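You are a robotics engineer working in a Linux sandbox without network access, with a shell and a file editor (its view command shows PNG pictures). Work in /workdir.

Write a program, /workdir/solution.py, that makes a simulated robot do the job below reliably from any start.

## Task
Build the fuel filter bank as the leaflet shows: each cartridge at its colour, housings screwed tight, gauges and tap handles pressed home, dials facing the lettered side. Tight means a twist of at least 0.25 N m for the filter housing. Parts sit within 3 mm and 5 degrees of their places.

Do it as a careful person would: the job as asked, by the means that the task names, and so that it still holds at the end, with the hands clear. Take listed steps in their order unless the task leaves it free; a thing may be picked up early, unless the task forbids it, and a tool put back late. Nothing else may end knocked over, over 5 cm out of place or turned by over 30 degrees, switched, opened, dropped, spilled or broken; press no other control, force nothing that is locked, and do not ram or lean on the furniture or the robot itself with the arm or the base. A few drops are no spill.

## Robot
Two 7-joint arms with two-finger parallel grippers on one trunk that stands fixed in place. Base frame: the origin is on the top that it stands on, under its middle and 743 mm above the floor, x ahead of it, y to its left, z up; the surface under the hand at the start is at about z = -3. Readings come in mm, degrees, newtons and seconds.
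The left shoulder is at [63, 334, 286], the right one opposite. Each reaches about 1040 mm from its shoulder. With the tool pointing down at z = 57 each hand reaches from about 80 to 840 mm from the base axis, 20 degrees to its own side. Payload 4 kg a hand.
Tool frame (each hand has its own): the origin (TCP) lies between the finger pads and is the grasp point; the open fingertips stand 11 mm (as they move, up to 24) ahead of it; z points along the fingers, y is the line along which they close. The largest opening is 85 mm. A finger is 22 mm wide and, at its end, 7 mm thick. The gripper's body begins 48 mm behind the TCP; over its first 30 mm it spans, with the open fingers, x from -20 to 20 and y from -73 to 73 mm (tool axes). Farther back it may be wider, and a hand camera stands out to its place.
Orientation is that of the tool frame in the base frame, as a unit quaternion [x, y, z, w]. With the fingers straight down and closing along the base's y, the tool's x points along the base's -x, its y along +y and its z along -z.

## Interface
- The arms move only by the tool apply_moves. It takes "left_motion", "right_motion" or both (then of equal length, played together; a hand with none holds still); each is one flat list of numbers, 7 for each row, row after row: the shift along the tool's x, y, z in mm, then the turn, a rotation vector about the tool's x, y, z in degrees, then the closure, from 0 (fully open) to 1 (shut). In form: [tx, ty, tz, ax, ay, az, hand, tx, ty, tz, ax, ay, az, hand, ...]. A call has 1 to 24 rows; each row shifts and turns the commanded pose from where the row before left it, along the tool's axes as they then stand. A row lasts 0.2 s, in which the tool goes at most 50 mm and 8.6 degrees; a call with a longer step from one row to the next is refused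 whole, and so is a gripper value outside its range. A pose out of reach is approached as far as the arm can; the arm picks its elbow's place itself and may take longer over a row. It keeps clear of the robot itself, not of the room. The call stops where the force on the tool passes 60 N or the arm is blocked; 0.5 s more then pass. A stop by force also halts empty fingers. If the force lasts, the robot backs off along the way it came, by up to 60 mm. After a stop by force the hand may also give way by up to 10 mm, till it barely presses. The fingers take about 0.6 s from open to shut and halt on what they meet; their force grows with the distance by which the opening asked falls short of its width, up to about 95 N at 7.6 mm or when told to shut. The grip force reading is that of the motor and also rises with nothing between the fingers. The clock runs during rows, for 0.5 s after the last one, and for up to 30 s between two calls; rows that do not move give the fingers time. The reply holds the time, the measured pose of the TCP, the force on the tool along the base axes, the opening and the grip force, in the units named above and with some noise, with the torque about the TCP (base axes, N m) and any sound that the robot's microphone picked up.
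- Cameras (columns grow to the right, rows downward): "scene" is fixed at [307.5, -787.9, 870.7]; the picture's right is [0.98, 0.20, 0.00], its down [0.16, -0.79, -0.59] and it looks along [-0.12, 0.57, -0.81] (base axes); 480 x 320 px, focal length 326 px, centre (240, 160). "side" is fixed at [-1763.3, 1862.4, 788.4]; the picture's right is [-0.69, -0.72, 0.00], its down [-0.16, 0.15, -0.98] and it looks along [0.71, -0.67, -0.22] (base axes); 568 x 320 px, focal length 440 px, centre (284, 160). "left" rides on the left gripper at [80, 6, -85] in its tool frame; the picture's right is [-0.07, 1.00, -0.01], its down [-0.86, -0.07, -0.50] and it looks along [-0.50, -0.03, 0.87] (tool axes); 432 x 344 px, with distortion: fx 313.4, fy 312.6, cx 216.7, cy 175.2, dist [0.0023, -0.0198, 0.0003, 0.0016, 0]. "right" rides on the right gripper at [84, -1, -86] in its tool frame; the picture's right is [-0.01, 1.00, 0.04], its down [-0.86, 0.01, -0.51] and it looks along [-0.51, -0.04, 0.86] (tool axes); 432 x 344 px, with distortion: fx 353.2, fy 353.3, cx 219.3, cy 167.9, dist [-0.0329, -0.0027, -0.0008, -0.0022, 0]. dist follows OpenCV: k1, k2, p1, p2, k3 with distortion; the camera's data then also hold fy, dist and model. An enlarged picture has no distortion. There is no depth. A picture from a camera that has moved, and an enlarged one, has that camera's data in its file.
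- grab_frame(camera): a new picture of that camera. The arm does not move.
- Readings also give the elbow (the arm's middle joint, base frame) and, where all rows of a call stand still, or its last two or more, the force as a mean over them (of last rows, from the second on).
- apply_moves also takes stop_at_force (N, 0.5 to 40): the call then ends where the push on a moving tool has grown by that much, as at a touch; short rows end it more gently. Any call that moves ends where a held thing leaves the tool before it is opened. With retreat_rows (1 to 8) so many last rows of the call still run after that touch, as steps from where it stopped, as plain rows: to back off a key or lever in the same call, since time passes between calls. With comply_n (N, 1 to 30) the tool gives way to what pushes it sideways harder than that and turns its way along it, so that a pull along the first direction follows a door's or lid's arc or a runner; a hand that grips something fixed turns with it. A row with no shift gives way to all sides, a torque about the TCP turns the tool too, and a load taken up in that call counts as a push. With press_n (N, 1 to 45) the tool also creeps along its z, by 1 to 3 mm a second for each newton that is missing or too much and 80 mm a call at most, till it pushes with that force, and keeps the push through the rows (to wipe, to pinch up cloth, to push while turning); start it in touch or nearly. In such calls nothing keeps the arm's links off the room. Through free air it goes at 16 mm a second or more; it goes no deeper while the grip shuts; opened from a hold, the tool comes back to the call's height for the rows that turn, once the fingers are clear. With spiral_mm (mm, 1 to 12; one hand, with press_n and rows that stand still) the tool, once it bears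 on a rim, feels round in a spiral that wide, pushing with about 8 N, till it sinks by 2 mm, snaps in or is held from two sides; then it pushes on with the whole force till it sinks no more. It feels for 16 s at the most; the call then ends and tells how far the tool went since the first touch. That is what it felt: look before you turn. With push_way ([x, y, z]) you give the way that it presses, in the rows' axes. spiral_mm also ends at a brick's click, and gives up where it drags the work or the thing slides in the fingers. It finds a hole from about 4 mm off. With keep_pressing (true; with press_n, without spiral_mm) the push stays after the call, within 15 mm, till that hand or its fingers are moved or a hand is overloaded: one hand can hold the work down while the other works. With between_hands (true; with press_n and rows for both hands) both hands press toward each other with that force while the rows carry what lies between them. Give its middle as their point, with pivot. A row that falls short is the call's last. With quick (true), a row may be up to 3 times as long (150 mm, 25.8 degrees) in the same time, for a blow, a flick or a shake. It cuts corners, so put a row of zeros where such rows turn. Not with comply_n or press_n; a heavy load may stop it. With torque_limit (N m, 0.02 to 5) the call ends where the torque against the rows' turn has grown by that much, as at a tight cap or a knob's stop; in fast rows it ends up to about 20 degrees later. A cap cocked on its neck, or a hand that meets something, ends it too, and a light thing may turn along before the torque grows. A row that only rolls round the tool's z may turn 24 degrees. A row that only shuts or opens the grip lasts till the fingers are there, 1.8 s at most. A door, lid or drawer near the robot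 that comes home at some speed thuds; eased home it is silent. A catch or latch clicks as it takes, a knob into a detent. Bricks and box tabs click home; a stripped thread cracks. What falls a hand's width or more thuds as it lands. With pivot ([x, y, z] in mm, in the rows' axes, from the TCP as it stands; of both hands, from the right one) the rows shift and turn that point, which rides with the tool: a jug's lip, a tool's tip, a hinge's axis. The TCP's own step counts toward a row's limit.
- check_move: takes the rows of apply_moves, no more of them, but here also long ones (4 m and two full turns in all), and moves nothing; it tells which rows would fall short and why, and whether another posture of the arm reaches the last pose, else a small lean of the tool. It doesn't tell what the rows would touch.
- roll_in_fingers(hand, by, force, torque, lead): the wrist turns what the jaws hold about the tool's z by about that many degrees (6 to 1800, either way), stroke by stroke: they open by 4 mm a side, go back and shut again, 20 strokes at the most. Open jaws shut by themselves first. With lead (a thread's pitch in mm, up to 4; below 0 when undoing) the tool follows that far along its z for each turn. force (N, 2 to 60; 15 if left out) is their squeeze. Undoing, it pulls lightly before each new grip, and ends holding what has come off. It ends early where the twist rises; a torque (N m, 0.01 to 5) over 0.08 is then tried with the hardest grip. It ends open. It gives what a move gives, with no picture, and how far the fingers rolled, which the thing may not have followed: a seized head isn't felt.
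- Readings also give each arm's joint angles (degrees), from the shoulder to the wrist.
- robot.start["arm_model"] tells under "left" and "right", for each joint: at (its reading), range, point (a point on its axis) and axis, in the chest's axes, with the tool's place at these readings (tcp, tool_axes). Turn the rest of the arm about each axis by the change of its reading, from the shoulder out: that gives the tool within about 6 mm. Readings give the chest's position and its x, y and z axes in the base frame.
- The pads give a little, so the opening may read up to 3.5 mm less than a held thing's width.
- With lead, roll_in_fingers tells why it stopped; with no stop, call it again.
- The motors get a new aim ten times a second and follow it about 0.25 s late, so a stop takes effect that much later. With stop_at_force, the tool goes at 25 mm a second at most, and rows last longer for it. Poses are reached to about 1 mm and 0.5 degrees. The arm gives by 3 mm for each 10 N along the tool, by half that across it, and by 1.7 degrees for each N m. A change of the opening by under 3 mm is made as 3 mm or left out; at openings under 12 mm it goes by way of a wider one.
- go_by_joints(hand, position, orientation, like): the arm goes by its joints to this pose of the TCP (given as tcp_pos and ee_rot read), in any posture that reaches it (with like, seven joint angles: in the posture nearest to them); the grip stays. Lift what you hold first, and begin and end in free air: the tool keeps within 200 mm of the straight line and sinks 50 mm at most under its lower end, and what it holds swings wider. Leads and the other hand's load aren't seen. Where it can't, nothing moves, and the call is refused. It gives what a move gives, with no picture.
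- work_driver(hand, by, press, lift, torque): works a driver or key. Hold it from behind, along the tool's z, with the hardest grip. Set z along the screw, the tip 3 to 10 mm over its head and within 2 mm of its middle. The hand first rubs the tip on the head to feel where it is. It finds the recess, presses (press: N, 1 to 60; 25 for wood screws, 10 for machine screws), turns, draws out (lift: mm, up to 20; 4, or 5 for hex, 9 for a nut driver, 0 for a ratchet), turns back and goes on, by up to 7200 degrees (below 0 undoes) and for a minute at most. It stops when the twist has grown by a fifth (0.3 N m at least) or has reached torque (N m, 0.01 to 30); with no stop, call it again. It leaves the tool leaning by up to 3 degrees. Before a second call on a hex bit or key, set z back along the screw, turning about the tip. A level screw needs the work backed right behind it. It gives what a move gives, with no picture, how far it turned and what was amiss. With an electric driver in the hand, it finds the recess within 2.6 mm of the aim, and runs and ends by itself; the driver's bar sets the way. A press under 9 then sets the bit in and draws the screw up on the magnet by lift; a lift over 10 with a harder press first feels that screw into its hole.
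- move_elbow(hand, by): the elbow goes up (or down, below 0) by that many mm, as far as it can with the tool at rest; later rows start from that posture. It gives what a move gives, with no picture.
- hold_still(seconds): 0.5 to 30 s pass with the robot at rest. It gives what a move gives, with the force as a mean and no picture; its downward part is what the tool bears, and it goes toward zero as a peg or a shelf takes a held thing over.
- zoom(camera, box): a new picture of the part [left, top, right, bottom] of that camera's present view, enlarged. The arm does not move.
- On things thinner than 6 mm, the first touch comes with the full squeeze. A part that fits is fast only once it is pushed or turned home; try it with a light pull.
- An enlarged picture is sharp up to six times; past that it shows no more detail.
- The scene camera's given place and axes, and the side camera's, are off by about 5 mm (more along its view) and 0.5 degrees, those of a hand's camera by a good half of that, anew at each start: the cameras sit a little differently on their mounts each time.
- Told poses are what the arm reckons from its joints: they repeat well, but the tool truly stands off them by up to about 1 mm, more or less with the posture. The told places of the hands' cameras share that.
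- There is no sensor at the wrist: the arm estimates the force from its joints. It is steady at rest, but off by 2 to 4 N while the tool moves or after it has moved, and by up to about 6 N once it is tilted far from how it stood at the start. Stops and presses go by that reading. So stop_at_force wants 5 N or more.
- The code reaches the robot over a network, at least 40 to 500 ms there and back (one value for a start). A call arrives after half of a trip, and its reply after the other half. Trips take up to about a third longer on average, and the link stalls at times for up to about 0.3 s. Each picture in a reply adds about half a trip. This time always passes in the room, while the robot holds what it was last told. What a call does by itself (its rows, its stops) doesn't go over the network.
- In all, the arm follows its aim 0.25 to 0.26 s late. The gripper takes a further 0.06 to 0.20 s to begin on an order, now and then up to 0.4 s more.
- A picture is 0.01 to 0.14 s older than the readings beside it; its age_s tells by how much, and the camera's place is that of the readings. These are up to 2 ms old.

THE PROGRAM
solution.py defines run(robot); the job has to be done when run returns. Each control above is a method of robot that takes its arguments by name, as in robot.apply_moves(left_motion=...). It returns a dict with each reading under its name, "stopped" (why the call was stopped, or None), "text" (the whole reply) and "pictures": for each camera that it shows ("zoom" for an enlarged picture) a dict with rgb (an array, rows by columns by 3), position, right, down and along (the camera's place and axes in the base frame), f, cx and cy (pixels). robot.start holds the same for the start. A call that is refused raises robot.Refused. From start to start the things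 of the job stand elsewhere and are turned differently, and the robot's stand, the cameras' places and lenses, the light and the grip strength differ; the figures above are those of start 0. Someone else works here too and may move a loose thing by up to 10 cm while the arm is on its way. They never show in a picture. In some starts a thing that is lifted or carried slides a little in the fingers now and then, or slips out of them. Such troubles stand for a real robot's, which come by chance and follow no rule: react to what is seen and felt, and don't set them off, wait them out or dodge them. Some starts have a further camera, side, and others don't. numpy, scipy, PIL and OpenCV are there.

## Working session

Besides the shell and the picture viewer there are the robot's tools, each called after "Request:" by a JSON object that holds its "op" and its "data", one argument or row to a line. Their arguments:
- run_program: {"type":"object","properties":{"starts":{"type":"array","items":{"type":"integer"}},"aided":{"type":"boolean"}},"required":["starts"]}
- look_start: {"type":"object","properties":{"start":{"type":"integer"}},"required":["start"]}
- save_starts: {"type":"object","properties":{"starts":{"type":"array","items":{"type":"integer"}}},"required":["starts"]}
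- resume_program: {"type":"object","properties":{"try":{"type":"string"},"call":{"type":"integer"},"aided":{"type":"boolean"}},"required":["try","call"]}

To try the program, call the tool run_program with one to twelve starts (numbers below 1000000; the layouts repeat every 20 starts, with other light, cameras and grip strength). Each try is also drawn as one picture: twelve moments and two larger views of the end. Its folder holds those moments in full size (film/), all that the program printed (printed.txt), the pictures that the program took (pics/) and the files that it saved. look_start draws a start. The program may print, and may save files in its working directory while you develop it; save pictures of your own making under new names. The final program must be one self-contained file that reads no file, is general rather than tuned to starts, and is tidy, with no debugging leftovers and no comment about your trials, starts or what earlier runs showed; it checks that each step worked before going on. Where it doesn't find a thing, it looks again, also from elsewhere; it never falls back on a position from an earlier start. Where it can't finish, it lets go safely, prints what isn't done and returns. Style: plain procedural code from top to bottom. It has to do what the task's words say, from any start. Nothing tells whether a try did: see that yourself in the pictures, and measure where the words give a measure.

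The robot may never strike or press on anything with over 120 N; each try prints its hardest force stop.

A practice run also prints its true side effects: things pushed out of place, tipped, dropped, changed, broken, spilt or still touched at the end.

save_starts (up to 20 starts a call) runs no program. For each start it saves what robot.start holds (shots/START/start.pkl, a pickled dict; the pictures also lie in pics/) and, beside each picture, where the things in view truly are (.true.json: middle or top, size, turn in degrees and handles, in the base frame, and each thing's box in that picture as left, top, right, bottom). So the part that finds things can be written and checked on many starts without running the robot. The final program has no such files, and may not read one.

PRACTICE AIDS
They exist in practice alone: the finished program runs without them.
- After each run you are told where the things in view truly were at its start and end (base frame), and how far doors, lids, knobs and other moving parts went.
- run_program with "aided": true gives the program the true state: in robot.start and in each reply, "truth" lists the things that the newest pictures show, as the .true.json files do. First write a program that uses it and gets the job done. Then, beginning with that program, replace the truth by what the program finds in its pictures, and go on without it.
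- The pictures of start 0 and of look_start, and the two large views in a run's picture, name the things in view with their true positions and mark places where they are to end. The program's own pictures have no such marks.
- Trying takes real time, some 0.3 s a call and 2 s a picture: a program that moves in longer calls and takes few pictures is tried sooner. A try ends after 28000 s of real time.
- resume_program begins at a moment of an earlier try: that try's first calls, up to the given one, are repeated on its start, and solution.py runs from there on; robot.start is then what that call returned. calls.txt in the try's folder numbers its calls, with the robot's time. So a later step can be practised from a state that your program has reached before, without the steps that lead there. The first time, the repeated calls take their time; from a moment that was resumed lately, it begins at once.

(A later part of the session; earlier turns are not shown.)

```bash
cd /workdir && cat src/p4a_scan.py src/p4b_find.py
```

```text
# ---------------------------------------------------------------- searching pictures for shapes

# Ranges of log(red / green), log(blue / green) and log brightness, all measured against the bench's grey.
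PAINTS = {
    "red": ((0.5, 3), (-0.75, 0.3), (-9, 9)),
    "yellow": ((0.0, 0.42), (-3, -0.55), (-9, 9)),
    "blue": ((-2, -0.08), (0.22, 3), (-9, 9)),
    "green": ((-3, -0.33), (-2, 0.1), (-9, 9)),
    "moss": ((-0.5, -0.06), (-0.35, 0.06), (-9, 9)),
    "amber": ((0.03, 0.4), (-0.5, -0.05), (-9, 9)),
    "brass": ((0.08, 0.9), (-3, -0.4), (-9, 9)),
    "tan": ((0.09, 0.9), (-3, -0.12), (-9, 9)),
    "white": ((-0.1, 0.2), (-0.22, 0.15), (0.08, 9)),
    "paper": ((0.02, 0.35), (-0.3, 0.06), (-0.3, 9)),
    "steel": ((-0.1, 0.25), (-0.25, 0.15), (-9, 9)),
    "dark": ((-0.15, 0.4), (-0.45, 0.25), (-9, -0.08)),
    "black": ((-0.3, 0.4), (-0.4, 0.3), (-9, -0.8)),
}
DIRECTIONS = 8


def tint_of(view):
    red, green, blue = np.log(cv2.GaussianBlur(view["rgb"].astype(np.float32), (0, 0), 0.8) + 8).transpose(2, 0, 1)
    return np.dstack([red - green, blue - green, green])


def learn_grey(views):
    """Takes the commonest colour in each camera's views as the bench's grey."""
    for hand in {view["hand"] for view in views}:
        tints = np.vstack([tint_of(view)[:200:5, ::5, :2].reshape(-1, 2) for view in views if view["hand"] == hand])
        grey = np.median(tints, axis=0)
        W["grey"][hand] = np.median(tints[norm(tints - grey) < 0.12], axis=0)


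def prepare(view, screens=()):
    """Adds maps to a view: what the robot and the screens leave seen, where each paint is, and edges by their direction."""
    hidden = np.pad(np.zeros(view["size"][::-1] - 2, np.uint8), 1, constant_values=1)
    for solid in screens_in(view, STAND + list(screens)):
        local = skin([solid])
        uv = pixels(view, local[local[:, 2] > 10])
        if len(uv) > 2:
            cv2.fillConvexPoly(hidden, cv2.convexHull(uv.astype(np.int32)), 1)
    view["seen"] = cv2.dilate(hidden, np.ones((7, 7))) == 0
    tint = tint_of(view) - np.r_[W["grey"][view["hand"]], 0]
    grey = view["seen"] & (norm(tint[..., :2]) < 0.08)
    tint[..., 2] -= np.median(tint[grey, 2] if grey.mean() > 0.05 else tint[..., 2])
    view["paints"] = np.array([((tint > low) & (tint < high)).all(-1) for low, high in map(np.transpose, PAINTS.values())])
    dx, dy = view["slopes"]
    edges = []
    for angle in np.arange(DIRECTIONS, dtype=np.float32) * np.float32(np.pi / DIRECTIONS):
        across, along = norm(dx * np.cos(angle) + dy * np.sin(angle)), norm(dx * np.sin(angle) - dy * np.cos(angle))
        strength = np.maximum(across - along, 0) ** 2
        edges.append(strength / (strength + 16) * view["seen"])
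    view["edges"] = [np.array([cv2.dilate(layer, np.ones((size, size))) for layer in edges]) for size in (1, 3, 5)]
    return view


def tally(view, maps, layers, points):
    """The mean of the maps' layers at those points of each set that are seen, and the share that is seen."""
    u, v = np.moveaxis(np.clip(project(view, points) + 0.5, 0, view["size"] - 1).astype(int), -1, 0)
    seen = view["seen"][v, u]
    return (maps[layers, v, u] * seen).sum(-1) / np.maximum(seen.sum(-1), 1), seen.mean(-1)


def paint_match(view, probes, pose, spots=np.zeros((1, 3))):
    layers = [list(PAINTS).index(paint) for paint, _ in probes]
    return tally(view, view["paints"], layers, apply(pose, [point for _, point in probes]) + spots[:, None])


def edge_match(view, shape, pose, spots=np.zeros((1, 3)), slack=0, count=200):
    boundless = dict(view, centre=np.array([5000, 5000]), size=np.array([10000, 10000]))
    points, normals = outline(shape, inv(eye_of(view)) @ pose, boundless, [])
    if not len(points):
        return np.zeros(len(spots)), np.zeros(len(spots))
    chosen = np.linspace(0, len(points) - 1, min(count, len(points))).astype(int)
    layers = np.rint(heading(normals[chosen].T) * DIRECTIONS / 180).astype(int) % DIRECTIONS
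    return tally(view, view["edges"][slack], layers, apply(pose, points[chosen]) + spots[:, None])


def spots_under(view, uv, heights):
    """Where the rays through these pixels come down to these heights."""
    eye = eye_of(view)
    rays = np.column_stack([(uv - view["centre"]) / view["f"], np.ones(len(uv))]) @ eye[:3, :3].T
    return eye[:3, 3] + rays * ((heights - eye[2, 3]) / np.minimum(rays[:, 2], -0.05))[:, None]


def scan(view, shape, probes, rests, spots):
    """Tries the shape in each resting pose at each spot. Returns the best (score, pose) of each cell and rest."""
    found = []
    for rest in rests:
        paint, seen = paint_match(view, probes, rest, spots)
        good = (paint >= 0.6) & (seen >= 0.6)
        paint, near = paint[good], spots[good]
        cells = np.floor(near[:, :2] / 90) @ (1, 1000)
        for inside in (cells == number for number in np.unique(cells)):
            middle = near[inside].mean(0)
            edge, seen = edge_match(view, shape, shift(*middle) @ rest, near[inside] - middle, 1, 48)
            scores = edge * (1 + paint[inside]) / 2 * (seen >= 0.75)
            for _ in range(3):
                best = np.argmax(scores)
                if scores[best] > 0.3:
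                    found.append((scores[best], shift(*near[inside][best]) @ rest))
                    scores[norm(near[inside] - near[inside][best]) < 15] = 0
    return found


def pooled(matches):
    """The mean of (match, share seen) pairs from several views, by what each has seen."""
    return sum(match * seen for match, seen in matches) / (0.1 + sum(seen for _, seen in matches))


def likeness(views, shape, probes, pose):
    """How well edges and colours agree with the shape at this pose, from 0 to 1, over the views that show it."""
    pairs = [(edge_match(view, shape, pose), paint_match(view, probes, pose)) for view in views]
    return float(np.sum(pooled([(edge * paint, seen * probed) for (edge, seen), (paint, probed) in pairs])))


def grid(xs, ys, z):
    return np.array(list(itertools.product(xs, ys, [z])), float)


def floor_under(points):
    """The height of the bench, the tray or the bank under each point."""
    heights = np.full(np.shape(points)[:-1], W["bench"])
    for solid in W["floors"]:
        over = distance(solid, points * (1, 1, 0) + solid["pose"][:3, 3] * UP) < 0
        heights = np.where(over, np.maximum(heights, solid["pose"][2, 3] + solid["half"][2]), heights)
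    return heights


# ---------------------------------------------------------------- finding the bank, the tray and the leaflet

FINE = (8, 5, 3, 2, 2)


def showing(views, shape, pose, share):
    return [view for view in views if edge_match(view, shape, pose)[1][0] > share]


def slide_to_fit(views, shape, pose, spread):
    """Fits the place, the heading and the scale of a thing that stands level."""
    def moved(values):
        return pose @ shift(*values[:3]) @ turn(z=values[3]) @ magnify(1 + values[4])

    terms = [(shape, view, lambda values, eye=inv(eye_of(view)): eye @ moved(values), screens_in(view, STAND))
             for view in showing(views, shape, pose, 0.1)]
    return moved(fit(terms, spread, FINE)[0])


def find_fixture(name, views, plates, shape, probes, rests, spots, spread):
    """The pose and scale of a large thing: searched for by its paint and its plates, then fitted with its shape."""
    found = []
    for rest in rests:
        ahead = spots
        for probe in (probes[::3], probes):
            ahead = ahead[pooled([paint_match(view, probe, rest, ahead) for view in views]) > 0.4]
        if len(ahead):
            middle = np.median(ahead, axis=0)
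            scores = pooled([edge_match(view, plates, shift(*middle) @ rest, ahead - middle, 2, 60) for view in views])
            scores *= 1 + pooled([paint_match(view, probes, rest, ahead) for view in views])
            found.append((scores.max(), shift(*ahead[np.argmax(scores)]) @ rest))
    poses = [slide_to_fit(views, shape, pose, spread) for _, pose in sorted(found, key=lambda item: -item[0])[:6]]
    scores = [likeness(views, shape, probes, pose) for pose in poses]
    log(name, np.round(scores, 2), [np.round(p[:2, 3]) for p in poses])
    require(max(scores, default=0) > 0.25, f"the {name} is not seen")
    pose = slide_to_fit(views, shape, poses[np.argmax(scores)], spread)
    scale = norm(pose[:3, 0])
    log(name, "scale", scale, pose[:3, 3], heading(pose[:3, 0]))
    return pose @ magnify(1 / scale), scale


def find_bank(views):
    probes = ([("tan", at[:3, 3] + (side, 0, 9)) for at in TAPS + SOCKETS for side in (-7, 7)]
              + [("dark", (x, y, -29.4)) for x in (-80, 80) for y in (-50, 50)]
              + [("steel", (x, 0, 0)) for x in (-110, 110)])
    rests = [turn(z=spin) @ magnify(scale) @ shift(z=BANK_HEIGHT)
             for spin in range(-117, -62, 3) for scale in np.arange(0.9, 1.24, 0.04)]
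    spots = grid(range(140, 440, 5), range(-480, 481, 5), W["bench"])
    W["bank"], W["scale"] = find_fixture("bank", views, BANK_PLATES, BANK_EDGES, probes, rests, spots, (5, 5, 6, 2, 0.04))


def pad_term(view, error):
    """A term for fit() that lays the open pads on a view; error(parameters) is how the camera sits off its place."""
    mount = np.mean(W["mounts"][view["hand"]], axis=0)
    return pad_edges(), view, lambda values: inv(error(values)) @ mount, []


def calibrate_on_pads(whole, enlarged):
    """A first measure of how a camera sits, from its views of its own finger pads."""
    spread = (2, 2, 3, 0.1, 0.1, 0.3)
    tries = [fit([pad_term(whole, six)], spread, (10,) + FINE, (x, y, 0, 0, 0, 0))
             for x in (-3, 0, 3) for y in (-3, 0, 3)]
    guess = max(tries, key=lambda result: result[1])[0]
    values, shares = fit([pad_term(view, six) for view in enlarged], spread, FINE, guess)
    log("pads", np.round(values, 2), np.round(shares, 2), np.round([t[1][0] for t in tries], 2))
    W["lens_error"][whole["hand"]] = six(values)


def calibrate(views, pad_views):
    """Fits the bank's pose and scale and how each camera sits, to views of the bank and of the finger pads."""
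    bank = W["bank"] @ magnify(W["scale"])
    errors = {"left": lambda values: six(values[7:13]), "right": lambda values: six(values[13:19])}

    def bank_at(values):
        return bank @ six(values) @ magnify(1 + values[6])

    terms = [(BANK_EDGES, view, lambda values, v=view: inv(v["told"] @ errors[v["hand"]](values)) @ bank_at(values),
              screens_in(view, STAND)) for view in showing(views, BANK_EDGES, bank, 0.25)]
    terms += [pad_term(view, errors[view["hand"]]) for view in pad_views]
    guess = np.concatenate([np.zeros(7)] + [np.r_[e[:3, 3], turn_of(e)] for e in map(W["lens_error"].get, HANDS)])
    spread = (5, 5, 8, 0.05, 0.05, 2, 0.04) + (2, 2, 3, 0.3, 0.3, 0.3) * 2
    values, shares = fit(terms, spread, (8, 8) + FINE, guess)
    note("calibrate", terms, values, shares)
    require(np.median(shares) > 0.55, "the bank is not clearly seen")
    W["lens_error"] = {hand: errors[hand](values) for hand in HANDS}
    W["scale"] = norm(bank_at(values)[:3, 0])
    W["bank"] = bank_at(values) @ magnify(1 / W["scale"])
    W["bench"] = W["bank"][2, 3] - BANK_HEIGHT * W["scale"]
    W["shapes"] = {kind: scaled(shape, W["scale"]) for kind, shape in SHAPES.items()}


def surroundings(right, left):
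    """Walls for the arms to keep inside of: behind the bench and at its two ends."""
    return [block((930, 0, 500), (100, 1500, 900))] + [block((300, y, 500), (900, 100, 900))
                                                       for y in (right - 100, left + 100)]


def find_fixtures(views):
    """Finds the tray and the leaflet, and lists the flat tops on which parts may lie."""
    scale, bench, middle = W["scale"], W["bench"], W["bank"][1, 3]
    wood = [("tan", (x, y, 0)) for x in (-90, 0, 90) for y in (-50, 60)]
    rests = [turn(z=spin) @ magnify(scale) @ shift(z=TRAY_HEIGHT) for spin in range(-135, -44, 3)]
    spots = grid(range(110, 560, 4), middle + np.arange(-640, 640, 4), bench)
    pose, size = find_fixture("tray", views, TRAY[:1], TRAY[:6], wood, rests, spots, (5, 5, 0.01, 2, 0.01))
    W["tray"] = placed(scaled(TRAY, size), pose)
    margin = [("paper", apply(LEAFLET[0]["pose"], (x, -137, 0))) for x in range(-180, 181, 72)]
    rests = [turn(z=spin) @ magnify(size) for spin in range(-112, -67, 2) for size in (0.94, 1, 1.06, 1.12)]
    spots = grid(range(400, 640, 4), middle + np.arange(-240, 240, 5), bench)
    pose, size = find_fixture("leaflet", views, LEAFLET[:1], LEAFLET[:1], margin, rests, spots, (5, 5, 0.01, 2, 0.03))
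    W["leaflet"] = placed(scaled(LEAFLET, size), pose)
    bank = placed(scaled(BANK, scale), W["bank"])
    W["floors"] = [solid for solid in bank + W["tray"] if solid["half"][:2].min() > 30]


# ---------------------------------------------------------------- finding the parts

PART_LIST = {("ring", None): 3, ("tube", None): 3, ("cartridge", "yellow"): 1, ("cartridge", "red"): 1,
             ("cartridge", "blue"): 1, ("plug", None): 3, ("housing", None): 3, ("handle", "red"): 1,
             ("handle", "green"): 1, ("gauge", None): 2}

# The ways in which each kind can rest on a flat top: its turn about x and y, and the turn about the vertical
# after which it looks the same again. The rare ones come of a fall.
USUAL_RESTS = {"ring": [(0, 0, 1)], "tube": [(0, 0, 1)], "cartridge": [(0, 0, 1)], "plug": [(0, 0, 1)],
               "housing": [(0, 0, 1), (90, 0, 360)], "handle": [(0, 0, 180), (180, 0, 180), (90, 0, 360)],
               "gauge": [(90, 0, 360)]}
RARE_RESTS = {"ring": [], "tube": [(90, 0, 180)], "cartridge": [(90, 0, 180)],
              "plug": [(180, 0, 1), (45, 0, 360), (131.5, 0, 360)], "housing": [(180, 0, 1)], "handle": [(0, 46, 360)],
              "gauge": [(-90, 0, 360), (0, 69, 360), (0, 0, 180)]}


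def height_of(kind):
    return corners_of(W["shapes"][kind])[:, 2].max()


def middle_of(part):
    return apply(part["pose"], (0, 0, height_of(part["kind"]) / 2))


def sort_of(thing):
    return thing["kind"], thing["colour"]


def swapped(part):
    """The part's pose with its ends swapped."""
    return part["pose"] @ shift(z=height_of(part["kind"])) @ turn(x=180)


def resting_poses(kind, rare):
    """For each way of resting, the poses with the part's middle at the origin, and the height of that middle."""
    for x, y, period in USUAL_RESTS[kind] + RARE_RESTS[kind] * rare:
        pose = turn(x, y) @ shift(z=-height_of(kind) / 2)
        step = 15 if kind in ("plug", "handle") else 7.5
        yield ([turn(z=spin) @ pose for spin in np.arange(0, period, step)],
               -corners_of(placed(W["shapes"][kind], pose))[:, 2].min())


def probes_of(kind, colour, pose):
    """Points of a part, and the paint that is seen in their direction."""
    def circle(paint, z, radius):
        return [(paint, apply(turn(z=spin), (radius, 0, z))) for spin in range(0, 360, 90)]

    def along_top(paint, heights):
        return [(paint, apply(shift(z=z) @ turn(z=spin), 23 * pose[2, :3])) for z in heights for spin in (-25, 25)]

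    upright, face_up = abs(pose[2, 2]) > 0.9, pose[2, 1] < -0.7
    probes = {"ring": circle("dark", 2.5, 22.2),
              "tube": (circle("black", 65, 1.5) if upright else circle("steel", 20, 3)) + circle("steel", 55, 7),
              "cartridge": circle(colour, 12, 11.5) + circle(colour, 60, 11.5),
              "plug": circle("white", 13, 11) + circle("white", 18, 2),
              "housing": (circle("amber", 98, 11) + circle("amber", 50, 20) + circle("moss", 82, 23.5) if upright else
                          along_top("moss", (3, 12, 82, 88)) + along_top("amber", (20, 50, 95))),
              "handle": circle(colour, 6, 3) + [(colour, (x, 0, 19)) for x in (-17, -8, 8, 17)],
              "gauge": [("brass", (0, 0, z)) for z in (3, 7, 11, 15)] + circle("steel" if face_up else "dark", 42, 7)}
    return [(paint, np.array(point) * W["scale"]) for paint, point in probes[kind]]


def beside(part):
    """The solids round a part that rise above its foot."""
    centre, foot = middle_of(part), corners_of(shape_of(part))[:, 2].min()
    return [solid for solid in obstacles(but=part)
            if distance(solid, centre) < 350 and corners_of([solid])[:, 2].max() > foot + 1.5]


def refine(part, views, spread, reaches, start=None):
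    """The pose near the part's, or near start, that fits the views best, and how well it fits the last of them."""
    start, centre = part["pose"] if start is None else start, middle_of(part)
    others = beside(part)
    terms = [(W["shapes"][part["kind"]], view,
              lambda values, eye=inv(eye_of(view)): eye @ nudge(start, values, centre),
              screens_in(view, others)) for view in views]
    values, shares = fit(terms, spread, reaches)
    return nudge(start, values, centre), shares[-1]


def busy_pixels(view, paint, size):
    """Pixels with this paint and with edges of most directions within size pixels of them."""
    window = np.ones((size // 2 | 1,) * 2)
    maps = [view["paints"][list(PAINTS).index(paint)] & view["seen"], *(view["edges"][0] > 0.6)]
    near = [cv2.dilate(layer[::2, ::2].astype(np.uint8), window) for layer in maps]
    return 2 * np.argwhere((near[0] > 0) & (sum(near[1:]) > 4) & view["seen"][::2, ::2])[:, ::-1]


def overlap(part, solids):
    """How deep the part would stick in these solids."""
    axis = apply(part["pose"], np.linspace(0, height_of(part["kind"]), 9)[:, None] * UP)
    return -clearance(np.vstack([skin(shape_of(part)), axis]), solids, 0.0)


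def candidates(kind, colour, views, rare=False, near=None, within=1e4):
    """Parts of this sort that the views may show, each with a score."""
    shape, found = W["shapes"][kind], []
    for view in views:
        size = int(1.2 * max(height_of(kind), 50) * view["f"] / eye_of(view)[2, 3])
        uv = busy_pixels(view, probes_of(kind, colour, np.eye(4))[0][0], size)
        for rests, height in resting_poses(kind, rare):
            floors = floor_under(spots_under(view, uv, W["bench"] + height + 5))
            if kind == "ring":
                floors += RAIL_HEIGHT * W["scale"] * (np.abs(floors - W["bench"] - TRAY_HEIGHT * W["scale"]) < 2)
            spots = spots_under(view, uv, floors + height)
            spots = spots if near is None else spots[norm(spots - near) < within]
            found += scan(view, shape, probes_of(kind, colour, rests[0]), rests, spots)
    parts, tried = [], []
    for _, pose in sorted(found, key=lambda item: -item[0]):
        part = {"kind": kind, "colour": colour, "pose": pose, "done": False, "tried": []}
        rivals = [other for other in tried if norm(middle_of(other) - middle_of(part)) < 14]
        if len(rivals) > 3 or any(norm(turn_of(inv(other["pose"]) @ pose)) < 25 for other in rivals):
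            continue
        tried.append(dict(part))
        if overlap(part, W["fixtures"]) > 7.5:
            continue
        seeing = [view for view in views if in_picture(view, project(view, middle_of(part)))]
        seeing = showing(seeing, shape, pose, 0.6)
        options = [(refine(part, seeing, spread, (4, 3, 2, 2))[0], handicap)
                   for spread, handicap in (((3, 3, 0.3, 0.3, 0.3, 6), 0), ((3, 3, 5, 6, 6, 6), 0.04))]
        scores = [likeness(seeing, shape, probes_of(kind, colour, p), p) - handicap for p, handicap in options]
        parts.append(dict(part, pose=options[np.argmax(scores)][0], score=max(scores)))
        if len(parts) >= 2 + 6 * rare + 5 * PART_LIST[kind, colour]:
            break
    return parts
```

```bash
cd /workdir && cat src/p4c_survey.py src/p5_plan.py
```

```text
# ---------------------------------------------------------------- looking the bench over

# Till the bench has been looked over, the arms stay above all that may stand on it.
UNSEEN = [block((500, 0, 60), (400, 1000, 70)), block((750, 0, 130), (250, 1000, 140))]

# For each sweep over the bench: the rows that the cameras aim at, and from how far.
SWEEPS = [((490, 330, 170), 440), ((560, 410, 260, 120), 380), ((650, 450, 290, 40), 480)]


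def view_of(target, away, hands=None, points=None, **angles):
    """A list with one view of the target, from the first free hand that gets there; empty if none does."""
    for hand in hands or (HANDS if target[1] >= 0 else HANDS[::-1]):
        if not W["held"][hand] and aim_camera(hand, np.array(target, float), away, **angles):
            return [look(hand, points)]
    return []


def sweep(xs, ys, away):
    return [view for y in ys for x in xs for view in view_of((x, y, W["bench"]), away)]


def look_at_pads(hand):
    return [look(hand, apply(tool(hand), corners_of([pad])), 5) for pad in pad_edges()[::2]]


def read_labels():
    """The colours of the labels under the three stations, from IN to OUT."""
    pose = W["bank"] @ magnify(W["scale"])
    patch = [(x, -43.5, z) for x in range(-27, 28, 3) for z in range(-24, -10, 3)]
    seen = dict.fromkeys(itertools.product(range(3), ("yellow", "red", "blue")), 0.0)
    for bearing in (180, 140, 220):
        for view in view_of(apply(pose, (0, -43.5, -17)), 380, points=corners_of(placed(BANK, pose)),
                            leans=(30, 22), bearings=(bearing, bearing - 20, bearing + 20)):
            prepare(view)
            for station, colour in seen:
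                match = paint_match(view, [(colour, point) for point in patch], pose @ STATIONS[station])[0][0]
                seen[station, colour] = max(seen[station, colour], match)
        orders = sorted((sum(seen[label] for label in enumerate(order)), order)
                        for order in itertools.permutations(("yellow", "red", "blue")))
        log("labels", orders[-2:])
        if orders[-1][0] > orders[-2][0] + 0.3:
            return orders[-1][1]
    raise Setback("the bank's labels cannot be read")


def survey_fixtures(views, xs, away):
    """Finds the bank and what stands round it, and measures the cameras. Adds the views that it takes to the list."""
    views += sweep(xs, (-260, 260, 0), away)
    learn_grey(views)
    find_bank([prepare(view) for view in views])
    middle = W["bank"][1, 3]
    W["fixtures"] = UNSEEN + surroundings(middle - 820, middle + 820)
    for side in (-1, 1):
        end = side * middle + 520
        views += sweep(xs, side * np.linspace(260, end, 1 + max(0, int(np.ceil((end - 290) / 260))))[1:], away)
    pad_views = []
    for hand, spin in itertools.product(HANDS, (90, 270)):
        views += view_of(W["bank"][:3, 3], away - 90, [hand], spins=(spin - 30, spin, spin + 30))
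        pad_views += look_at_pads(hand)
    learn_grey(views)
    calibrate([prepare(view) for view in views], pad_views)
    find_fixtures(views)
    W["labels"] = read_labels()


def confirm(part, views):
    """Corrects a loose part's pose by close views. Tells whether the last of them shows the part."""
    upright = abs(part["pose"][2, 2]) > 0.995
    turning = not upright or part["kind"] in SEAT_TURNS
    flat, leaning = (3, 3, 0.7, 0.3, 0.3, 4 if turning else 0.01), (4, 4, 3, 7, 7, 5)
    trials = [(part["pose"], flat, 0)]
    if part["kind"] == "housing":
        trials.append((swapped(part), flat, 0.03))
    if turning:
        trials += [(nudge(part["pose"], (0, 0, 0, 0, 0, spin), middle_of(part)), flat, 0.01) for spin in (-8, 8)]
    if not upright or part["kind"] in ("ring", "plug"):
        trials += [(nudge(part["pose"], (0, 0, abs(x + y) / 5, x, y, 0), middle_of(part)), leaning, 0.08)
                   for x, y in ((0, 0), (16, 0), (-16, 0), (0, 16), (0, -16))]
    results = []
    for pose, spread, handicap in trials:
        for view in views:
            reach = int(np.clip(4 * view["f"] / norm(eye_of(view)[:3, 3] - middle_of(part)), 8, 20))
            pose, share = refine(part, [view], spread, (reach, 12) + FINE, pose)
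        results.append((share - handicap, pose))
        if share > 0.92:
            break
    share, pose = max(results, key=lambda result: result[0])
    log("confirm", part["kind"], np.round(middle_of(part)), [round(r[0], 2) for r in results], np.round(middle_of(dict(part, pose=pose)) - middle_of(part), 1), np.round(turn_of(pose @ inv(part["pose"]))))
    note_part("confirm", part, views[-1], pose, share)
    if share > 0.5:
        part["pose"] = pose
    return share > 0.5


def inspect(part):
    """Takes a close look at a part, from a second side if need be. Tells whether it is there."""
    for bearings in ((90, 135, 45, 180), (270, 225, 315, 0)):
        views = view_of(middle_of(part), 320, points=corners_of(shape_of(part)), leans=(22, 12), bearings=bearings)
        if views and confirm(part, views):
            return True
    return False


def loose_parts(seat=None):
    """The parts that lie about; given a seat, those that would fit it."""
    return [part for part in W["parts"] if not part["done"] and all(part is not held for held in W["held"].values())
            and (not seat or sort_of(part) == sort_of(seat))]


def forget(part):
    W["lost_at"].append(middle_of(part))
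    W["parts"] = [other for other in W["parts"] if other is not part]


def vanished(views, but=None):
    """The loose parts that are not where they were, though these views would show them."""
    gone = []
    for part in loose_parts():
        shape, shares = W["shapes"][part["kind"]], []
        for view in showing(views, shape, part["pose"], 0.9):
            pose = inv(eye_of(view)) @ part["pose"]
            free, whole = (len(outline(shape, pose, view, s)[0]) for s in (screens_in(view, beside(part)), []))
            if free > 0.75 * whole:
                shares.append(refine(part, [view], (1.5, 1.5, 0.3, 0.3, 0.3, 2), (5, 3, 2))[1])
        if shares:
            log("still", part["kind"], np.round(middle_of(part)), np.round(shares, 2))
        if max(shares, default=1) < 0.45 and part is not but:
            gone.append(part)
    return gone


def missing_sorts():
    return [sort for sort, count in PART_LIST.items() if sum(sort_of(part) == sort for part in W["parts"]) < count]


def take_stock(views, rare, near=None, within=1e4):
    """Brings the list of parts up to date by these views. What is not plain in them is looked at closely."""
    views = [prepare(view, W["leaflet"]) for view in views]
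    for part in vanished(views):
        forget(part)
    found = [part for sort in missing_sorts() for part in candidates(*sort, views, rare, near, within)]
    doubts = 0
    for part in sorted(found, key=lambda candidate: -candidate["score"]):
        taken = any(norm(middle_of(other) - middle_of(part)) < 12 for other in W["parts"])
        if sort_of(part) not in missing_sorts() or taken or overlap(part, obstacles()) > 5:
            continue
        log("candidate", sort_of(part), np.round(middle_of(part)), round(part["score"], 2))
        if part["score"] > 0.66 or part["score"] > 0.3 and doubts < 4 and inspect(part):
            W["parts"].append(part)
        else:
            doubts += 1


def search():
    """Looks for the parts that are missing: round the spot where one got lost, then all over the bench."""
    for x, y, _ in W["lost_at"][:4]:
        if missing_sorts():
            spot, views = np.array([x, y, W["bench"]]), []
            for spin in (90, 270):
                views += view_of(spot, 360, spins=range(spin - 60, spin + 61, 30))
            take_stock(views, True, spot, 260)
    for xs, away in SWEEPS[1:] + SWEEPS[:1]:
        if missing_sorts():
            take_stock(sweep(xs, W["bank"][1, 3] + np.linspace(-560, 560, 6), away), rare=True)
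    W["lost_at"] = []


def survey():
    """Finds the bank, the tray, the leaflet and the parts."""
    for hand in HANDS:
        set_opening(hand, FULL_OPENING)
        calibrate_on_pads(look(hand), look_at_pads(hand))
    arms = corners_of([solid for hand in HANDS for solid in arm_shape(hand, joints(hand))])[:, 1]
    W["fixtures"] = UNSEEN + surroundings(min(-520, arms.min() - 45), max(520, arms.max() + 45))
    views = []
    for xs, away in SWEEPS:
        try:
            survey_fixtures(views, xs, away)
            break
        except Setback as trouble:
            print(f"Looking again: {trouble}.")
    else:
        raise Setback("the bank, the tray and the leaflet were not all found")
    middle = W["bank"][1, 3]
    W["fixtures"] = (placed(scaled(BANK, W["scale"]), W["bank"]) + W["tray"] + W["leaflet"]
                     + surroundings(middle - 820, middle + 820))
    take_stock(views, rare=False)
    search()
# ---------------------------------------------------------------- choosing how to hold a part

# How each kind is held while it is fitted: the height of the grip on the part, the width there, and how far
# the fingertips reach below that height.
TOP_HOLDS = {"ring": (1.8, 7.0, 1.4), "tube": (54.5, 17.0, 11), "cartridge": (55.5, 32.7, 10),
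             "plug": (20.3, 14.0, 4.2), "housing": (85.0, 47.5, 11), "handle": (17.0, 15.0, 8),
             "gauge": (44.0, 17.8, 9)}

# Holds that leave the top free for the other hand: height, width, how far the fingertips must pass the part's axis,
# turns about that axis (None for any), and angles between the hand and that axis.
ACROSS, FROM_BELOW = (90, 105, 75, 120, 60, 135), (180, 165, 150)
SIDE_HOLDS = {
    "ring": [],
    "tube": [(20, 17.0, 1.5, None, ACROSS)],
    "cartridge": [(20, 32.7, 3, None, ACROSS)],
    "plug": [(10, 30.6, 2, None, ACROSS), (5, 11.6, 1, None, FROM_BELOW)],
    "housing": [(42, 47.0, 5, None, ACROSS), (22, 47.0, 5, None, ACROSS), (13, 47.5, 5, None, FROM_BELOW)],
    "handle": [(17, 42.4, -1, (90, 270), ACROSS + FROM_BELOW), (1, 15.0, -2, (90, 270), (90,))],
    "gauge": [(41.7, 38.9, -3, (90, 270), ACROSS), (10.5, 15.8, 1.5, None, (90,))],
}

# A gauge's dial can also be taken across the diameters that are turned by so much.
DIAL_ROLLS = (0, 12, -12, 24, -24, 36, -36)

# The turns about its axis that make no difference to a fitted part.
SEAT_TURNS = {"handle": (0, 180), "gauge": (0,)}
ANY_TURN = tuple(range(0, 360, 15))

APPROACH, LIFT, WAITING = 60.0, 100.0, 35.0


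def make_hold(point, width, spin, tilt, depth, slack):
    """A hold: the tool's pose in the part's frame, the width held, and the opening with which the hand comes."""
    width *= W["scale"]
    pose = turn(z=spin) @ shift(*point) @ turn(y=180 + tilt) @ shift(z=depth - tip_reach(width))
    return {"pose": pose, "width": width, "open": min(width + slack, FULL_OPENING), "tilt": tilt, "spin": spin}


def depth_for(drop, tilt):
    """How far leaning fingers go past a point when their rounded corners end so far below it."""
    return (drop - 4.6 - 6.3 * abs(np.sin(np.radians(tilt)))) / np.cos(np.radians(tilt)) + 4.6


def ring_holds(slack):
    """Pinches of a ring's wall. Both corners of the inner finger must bear, so the hand leans only across the wall."""
    height, width, drop = TOP_HOLDS["ring"]
    holds = []
    for tilt, spin, side in itertools.product((0, 3, 6, 9, 13, 18, -6, -12), ANY_TURN, (-1, 1)):
        hold = make_hold((0, 0, 0), width, 0, 0, drop * W["scale"] + 0.06 * abs(tilt), slack)
        wall = turn(z=spin) @ shift(0, side * 21 * W["scale"], height * W["scale"]) @ turn(x=-side * tilt)
        holds.append(dict(hold, pose=wall @ hold["pose"], tilt=tilt, spin=spin, top=True))
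    return holds


def top_holds(kind, slack):
    """Holds with which a part can be fitted. Leaning fingers take a low part with their lower corners."""
    if kind == "ring":
        return ring_holds(slack)
    height, width, drop = TOP_HOLDS[kind]
    holds = []
    for tilt, spin in itertools.product((0, 6, -6, 12, -12, 24, -24, 36, -36), (0, 180) if kind in SEAT_TURNS else ANY_TURN):
        point = (-0.24 * tilt if drop < 5 else 0, 0, height * W["scale"])
        holds.append(dict(make_hold(point, width, spin, tilt, depth_for(drop * W["scale"], tilt), slack), top=True))
    return holds


def side_holds(kind, slack, pose):
    """Side holds of a part that lies in this pose: as deep as the floor under it allows, and shallower."""
    lowest = corners_of(placed(W["shapes"][kind], pose))[:, 2].min()
    holds = []
    for rank, (height, width, least, spins, tilts) in enumerate(SIDE_HOLDS[kind]):
        rolls = DIAL_ROLLS if (kind, rank) == ("gauge", 0) else (0,)
        for spin, tilt, side, rolled in itertools.product(spins or ANY_TURN, tilts, (1, -1), rolls):
            hold = make_hold((0, 0, 0), width, spin, side * tilt, 0, slack)
            grip = shift(z=height * W["scale"]) @ turn(y=rolled) @ hold["pose"]
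            if slant(pose @ grip) < 50:
                tips = min(apply(pose @ grip, hand_skin(round(hold[gap])))[:, 2].min() for gap in ("width", "open"))
                deepest = min((tips - lowest - 2.2) / -(pose @ grip)[2, 2], 5 if tilt > 140 and kind == "plug" else 13)
                holds += [dict(hold, pose=grip @ shift(z=depth), top=False, rank=rank + abs(rolled) / 30 + step)
                          for step, depth in enumerate(np.arange(deepest, least, -3))]
    return holds


def hand_clearance(pose, hold, solids, limit=9.0):
    """The room round a hand that comes to this pose, shuts on the hold and rises."""
    wide, shut = hand_skin(round(hold["open"])), hand_skin(round(hold["width"]))
    for points in ([apply(pose, shut)] + [apply(pose @ shift(z=-back), wide) for back in (0, 20, 40, APPROACH)]
                   + [apply(shift(z=up) @ pose, shut) for up in (30, 65, LIFT)]):
        limit = clearance(points, solids, limit)
        if limit < 0:
            break
    return limit


def seat_plan(hand, part, hold):
    """The cheapest way for this hand to fit the part with this hold, or None."""
    kind, seat = part["kind"], part["seat"]
    solids = obstacles(but=part)
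    points = hand_skin(round(min(hold["open"], hold["width"] + 12)))
    options = []
    for spin in hold.get("turns") or SEAT_TURNS.get(kind, ANY_TURN):
        pose = shift(z=seat["let_go"]) @ seat["pose"] @ turn(z=spin) @ hold["pose"]
        outward = pose[:3, 3] - WRIST_TO_TCP * pose[:3, 2] - SHOULDERS[hand]
        twist = abs((heading(pose[:3, 0]) - heading(outward) + 180) % 360 - 180)
        along_bank = abs(pose[:3, 0] @ W["bank"][:3, 0]) if kind not in SEAT_TURNS else 0
        options.append((0.1 * twist + 25 * along_bank + 0.2 * max(0, 300 - norm(outward)), spin, pose))
    for cost, spin, pose in sorted(options, key=lambda option: option[0]):
        if clearance(apply(shift(z=4) @ pose, points), solids, 2) < 1.5:
            continue
        angles = posture_for(hand, [shift(z=seat["mouths"][0] + WAITING) @ pose, pose])
        if angles is not None:
            return {"cost": cost + 2.5 * abs(hold["tilt"]), "goal": seat["pose"] @ turn(z=spin), "angles": angles}
    return None


def meeting_places(giver, part, hold, taken):
    """Poses of the part at which the hands could meet, each from its own side; low over free bench comes first."""
    ways = {giver: hold["pose"][:3, 2], OTHER[giver]: taken["pose"][:3, 2]}
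    sideways = ways["right"] - ways["left"]
    downward = ways["right"] + ways["left"] - 0.01 * hold["pose"][:3, 0]
    centred = inv(frame(taken["pose"][:3, 3], sideways, downward))
    solids, places = obstacles(but=part), []
    for x, y in itertools.product((250, 330, 410), (0, -90, 90)):
        crowding = 80 - clearance(np.array([[x, y, W["bench"] + 30]]), solids, 80)
        for z, spin, lean in itertools.product((130, 200, 280), (0, -25, 25), (0, 30)):
            pose = shift(x, y, z) @ turn(z=spin) @ turn(y=-lean) @ frame((0, 0, 0), (0, 1, 0), -UP) @ centred
            places.append((crowding + 0.4 * z + abs(spin) + lean + 0.1 * abs(y) + 0.1 * abs(x - 380), pose))
    return [pose for _, pose in sorted(places, key=lambda place: place[0])]


def handover_plan(giver, part, hold):
    """How the other hand can take the part by its top from this hold and fit it, or None."""
    taker, solids = OTHER[giver], obstacles(but=part)
    giving = placed(hand_shape(hold["width"]), hold["pose"])
    options = []
    for taken in top_holds(part["kind"], 16):
        if abs(taken["tilt"]) <= 12 and taken["spin"] % 30 == hold["spin"] % 30 or part["kind"] in SEAT_TURNS:
            points = apply(taken["pose"], hand_skin(round(taken["open"])))
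            gap = clearance(points, giving, 15)
            facing = taken["pose"][:3, 0] @ hold["pose"][:3, 2]
            if gap > 3:
                options.append((2.5 * abs(taken["tilt"]) - 3 * gap + 10 * abs(facing), taken))
    for cost, taken in sorted(options, key=lambda option: option[0])[:10]:
        fitting = seat_plan(taker, part, taken)
        if not fitting:
            continue
        for place in meeting_places(giver, part, hold, taken)[:60]:
            ways = {giver: [place @ hold["pose"] @ shift(z=-back) for back in (0, APPROACH)],
                    taker: [place @ taken["pose"] @ shift(z=-back) for back in (APPROACH, 0)]}
            points = np.vstack([apply(pose, hand_skin(60)) for poses in ways.values() for pose in poses])
            if clearance(points, solids, 30) < 30 or points[:, 2].min() < W["bench"] + 40:
                continue
            angles = {hand: posture_for(hand, poses) for hand, poses in ways.items()}
            if all(a is not None for a in angles.values()):
                return {"cost": 130 + cost + fitting["cost"], "hold": taken, "angles": angles}
    return None


def equal_poses(part):
    """The part's pose, and that with its ends swapped where they are alike; x lies level where any turn will do."""
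    poses = [part["pose"]]
    if part["kind"] in ("ring", "tube", "cartridge"):
        poses.append(swapped(part))
    if part["kind"] not in SEAT_TURNS:
        poses = [frame(p[:3, 3], p[:3, 2], np.cross(UP, p[:3, 2]) + (1e-4, 0, 0)) for p in poses]
    return poses


def pick_plan(part):
    """The cheapest hand and hold with which the part can be picked up and brought to its seat, or None."""
    kind, solids, options = part["kind"], obstacles(but=part), []
    around, foot = beside(part), corners_of(shape_of(part))[:, 2].min()
    for pose, slack in itertools.product(equal_poses(part), (6,) if kind == "ring" else (16, 7)):
        for hold in top_holds(kind, slack) + side_holds(kind, slack, pose):
            lean = slant(pose @ hold["pose"])
            cost = lean + (16 - slack) + (0 if hold["top"] else 20 * hold["rank"])
            if lean < 50:
                options.append((cost + (2.5 * abs(hold["tilt"]) if hold["top"] else 85), cost, pose, hold))
    best, onward = None, {}
    for least, cost, pose, hold in sorted(options, key=lambda option: option[0]):
        if best and least > best["cost"] - 10:
            break
        at = pose @ hold["pose"]
        gap = hand_clearance(at, hold, around)
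        squeeze = 5 * (9 - gap) + 15 * sum(norm(turn_of(inv(at) @ tried)) < 20 for tried in part["tried"])
        if gap < 1 or best and least + squeeze > best["cost"] - 10:
            continue
        points = apply(at, hand_skin(round(hold["width"])))
        if points[:, 2].min() < min(W["bench"], foot) or clearance(points, solids, 1) < 0:
            continue
        for hand in HANDS:
            angles = posture_for(hand, [at @ shift(z=-APPROACH), at, shift(z=LIFT) @ at])
            if angles is None:
                continue
            if not part["seat"]:
                return {"cost": cost, "part": part, "hand": hand, "hold": hold, "pose": pose, "angles": angles}
            key = (hand, *inv(hold["pose"])[:3, 1 if kind in SEAT_TURNS else 2:].round(2).flat)
            if key not in onward:
                onward[key] = (seat_plan if hold["top"] else handover_plan)(hand, part, hold)
            if onward[key]:
                following = onward[key]["angles"] if hold["top"] else onward[key]["angles"][hand]
                total = cost + squeeze + onward[key]["cost"] + 0.08 * np.abs(angles - following).max()
                if not best or total < best["cost"]:
                    best = {"cost": total, "part": part, "hand": hand, "hold": hold, "pose": pose, "angles": angles}
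    return best
```

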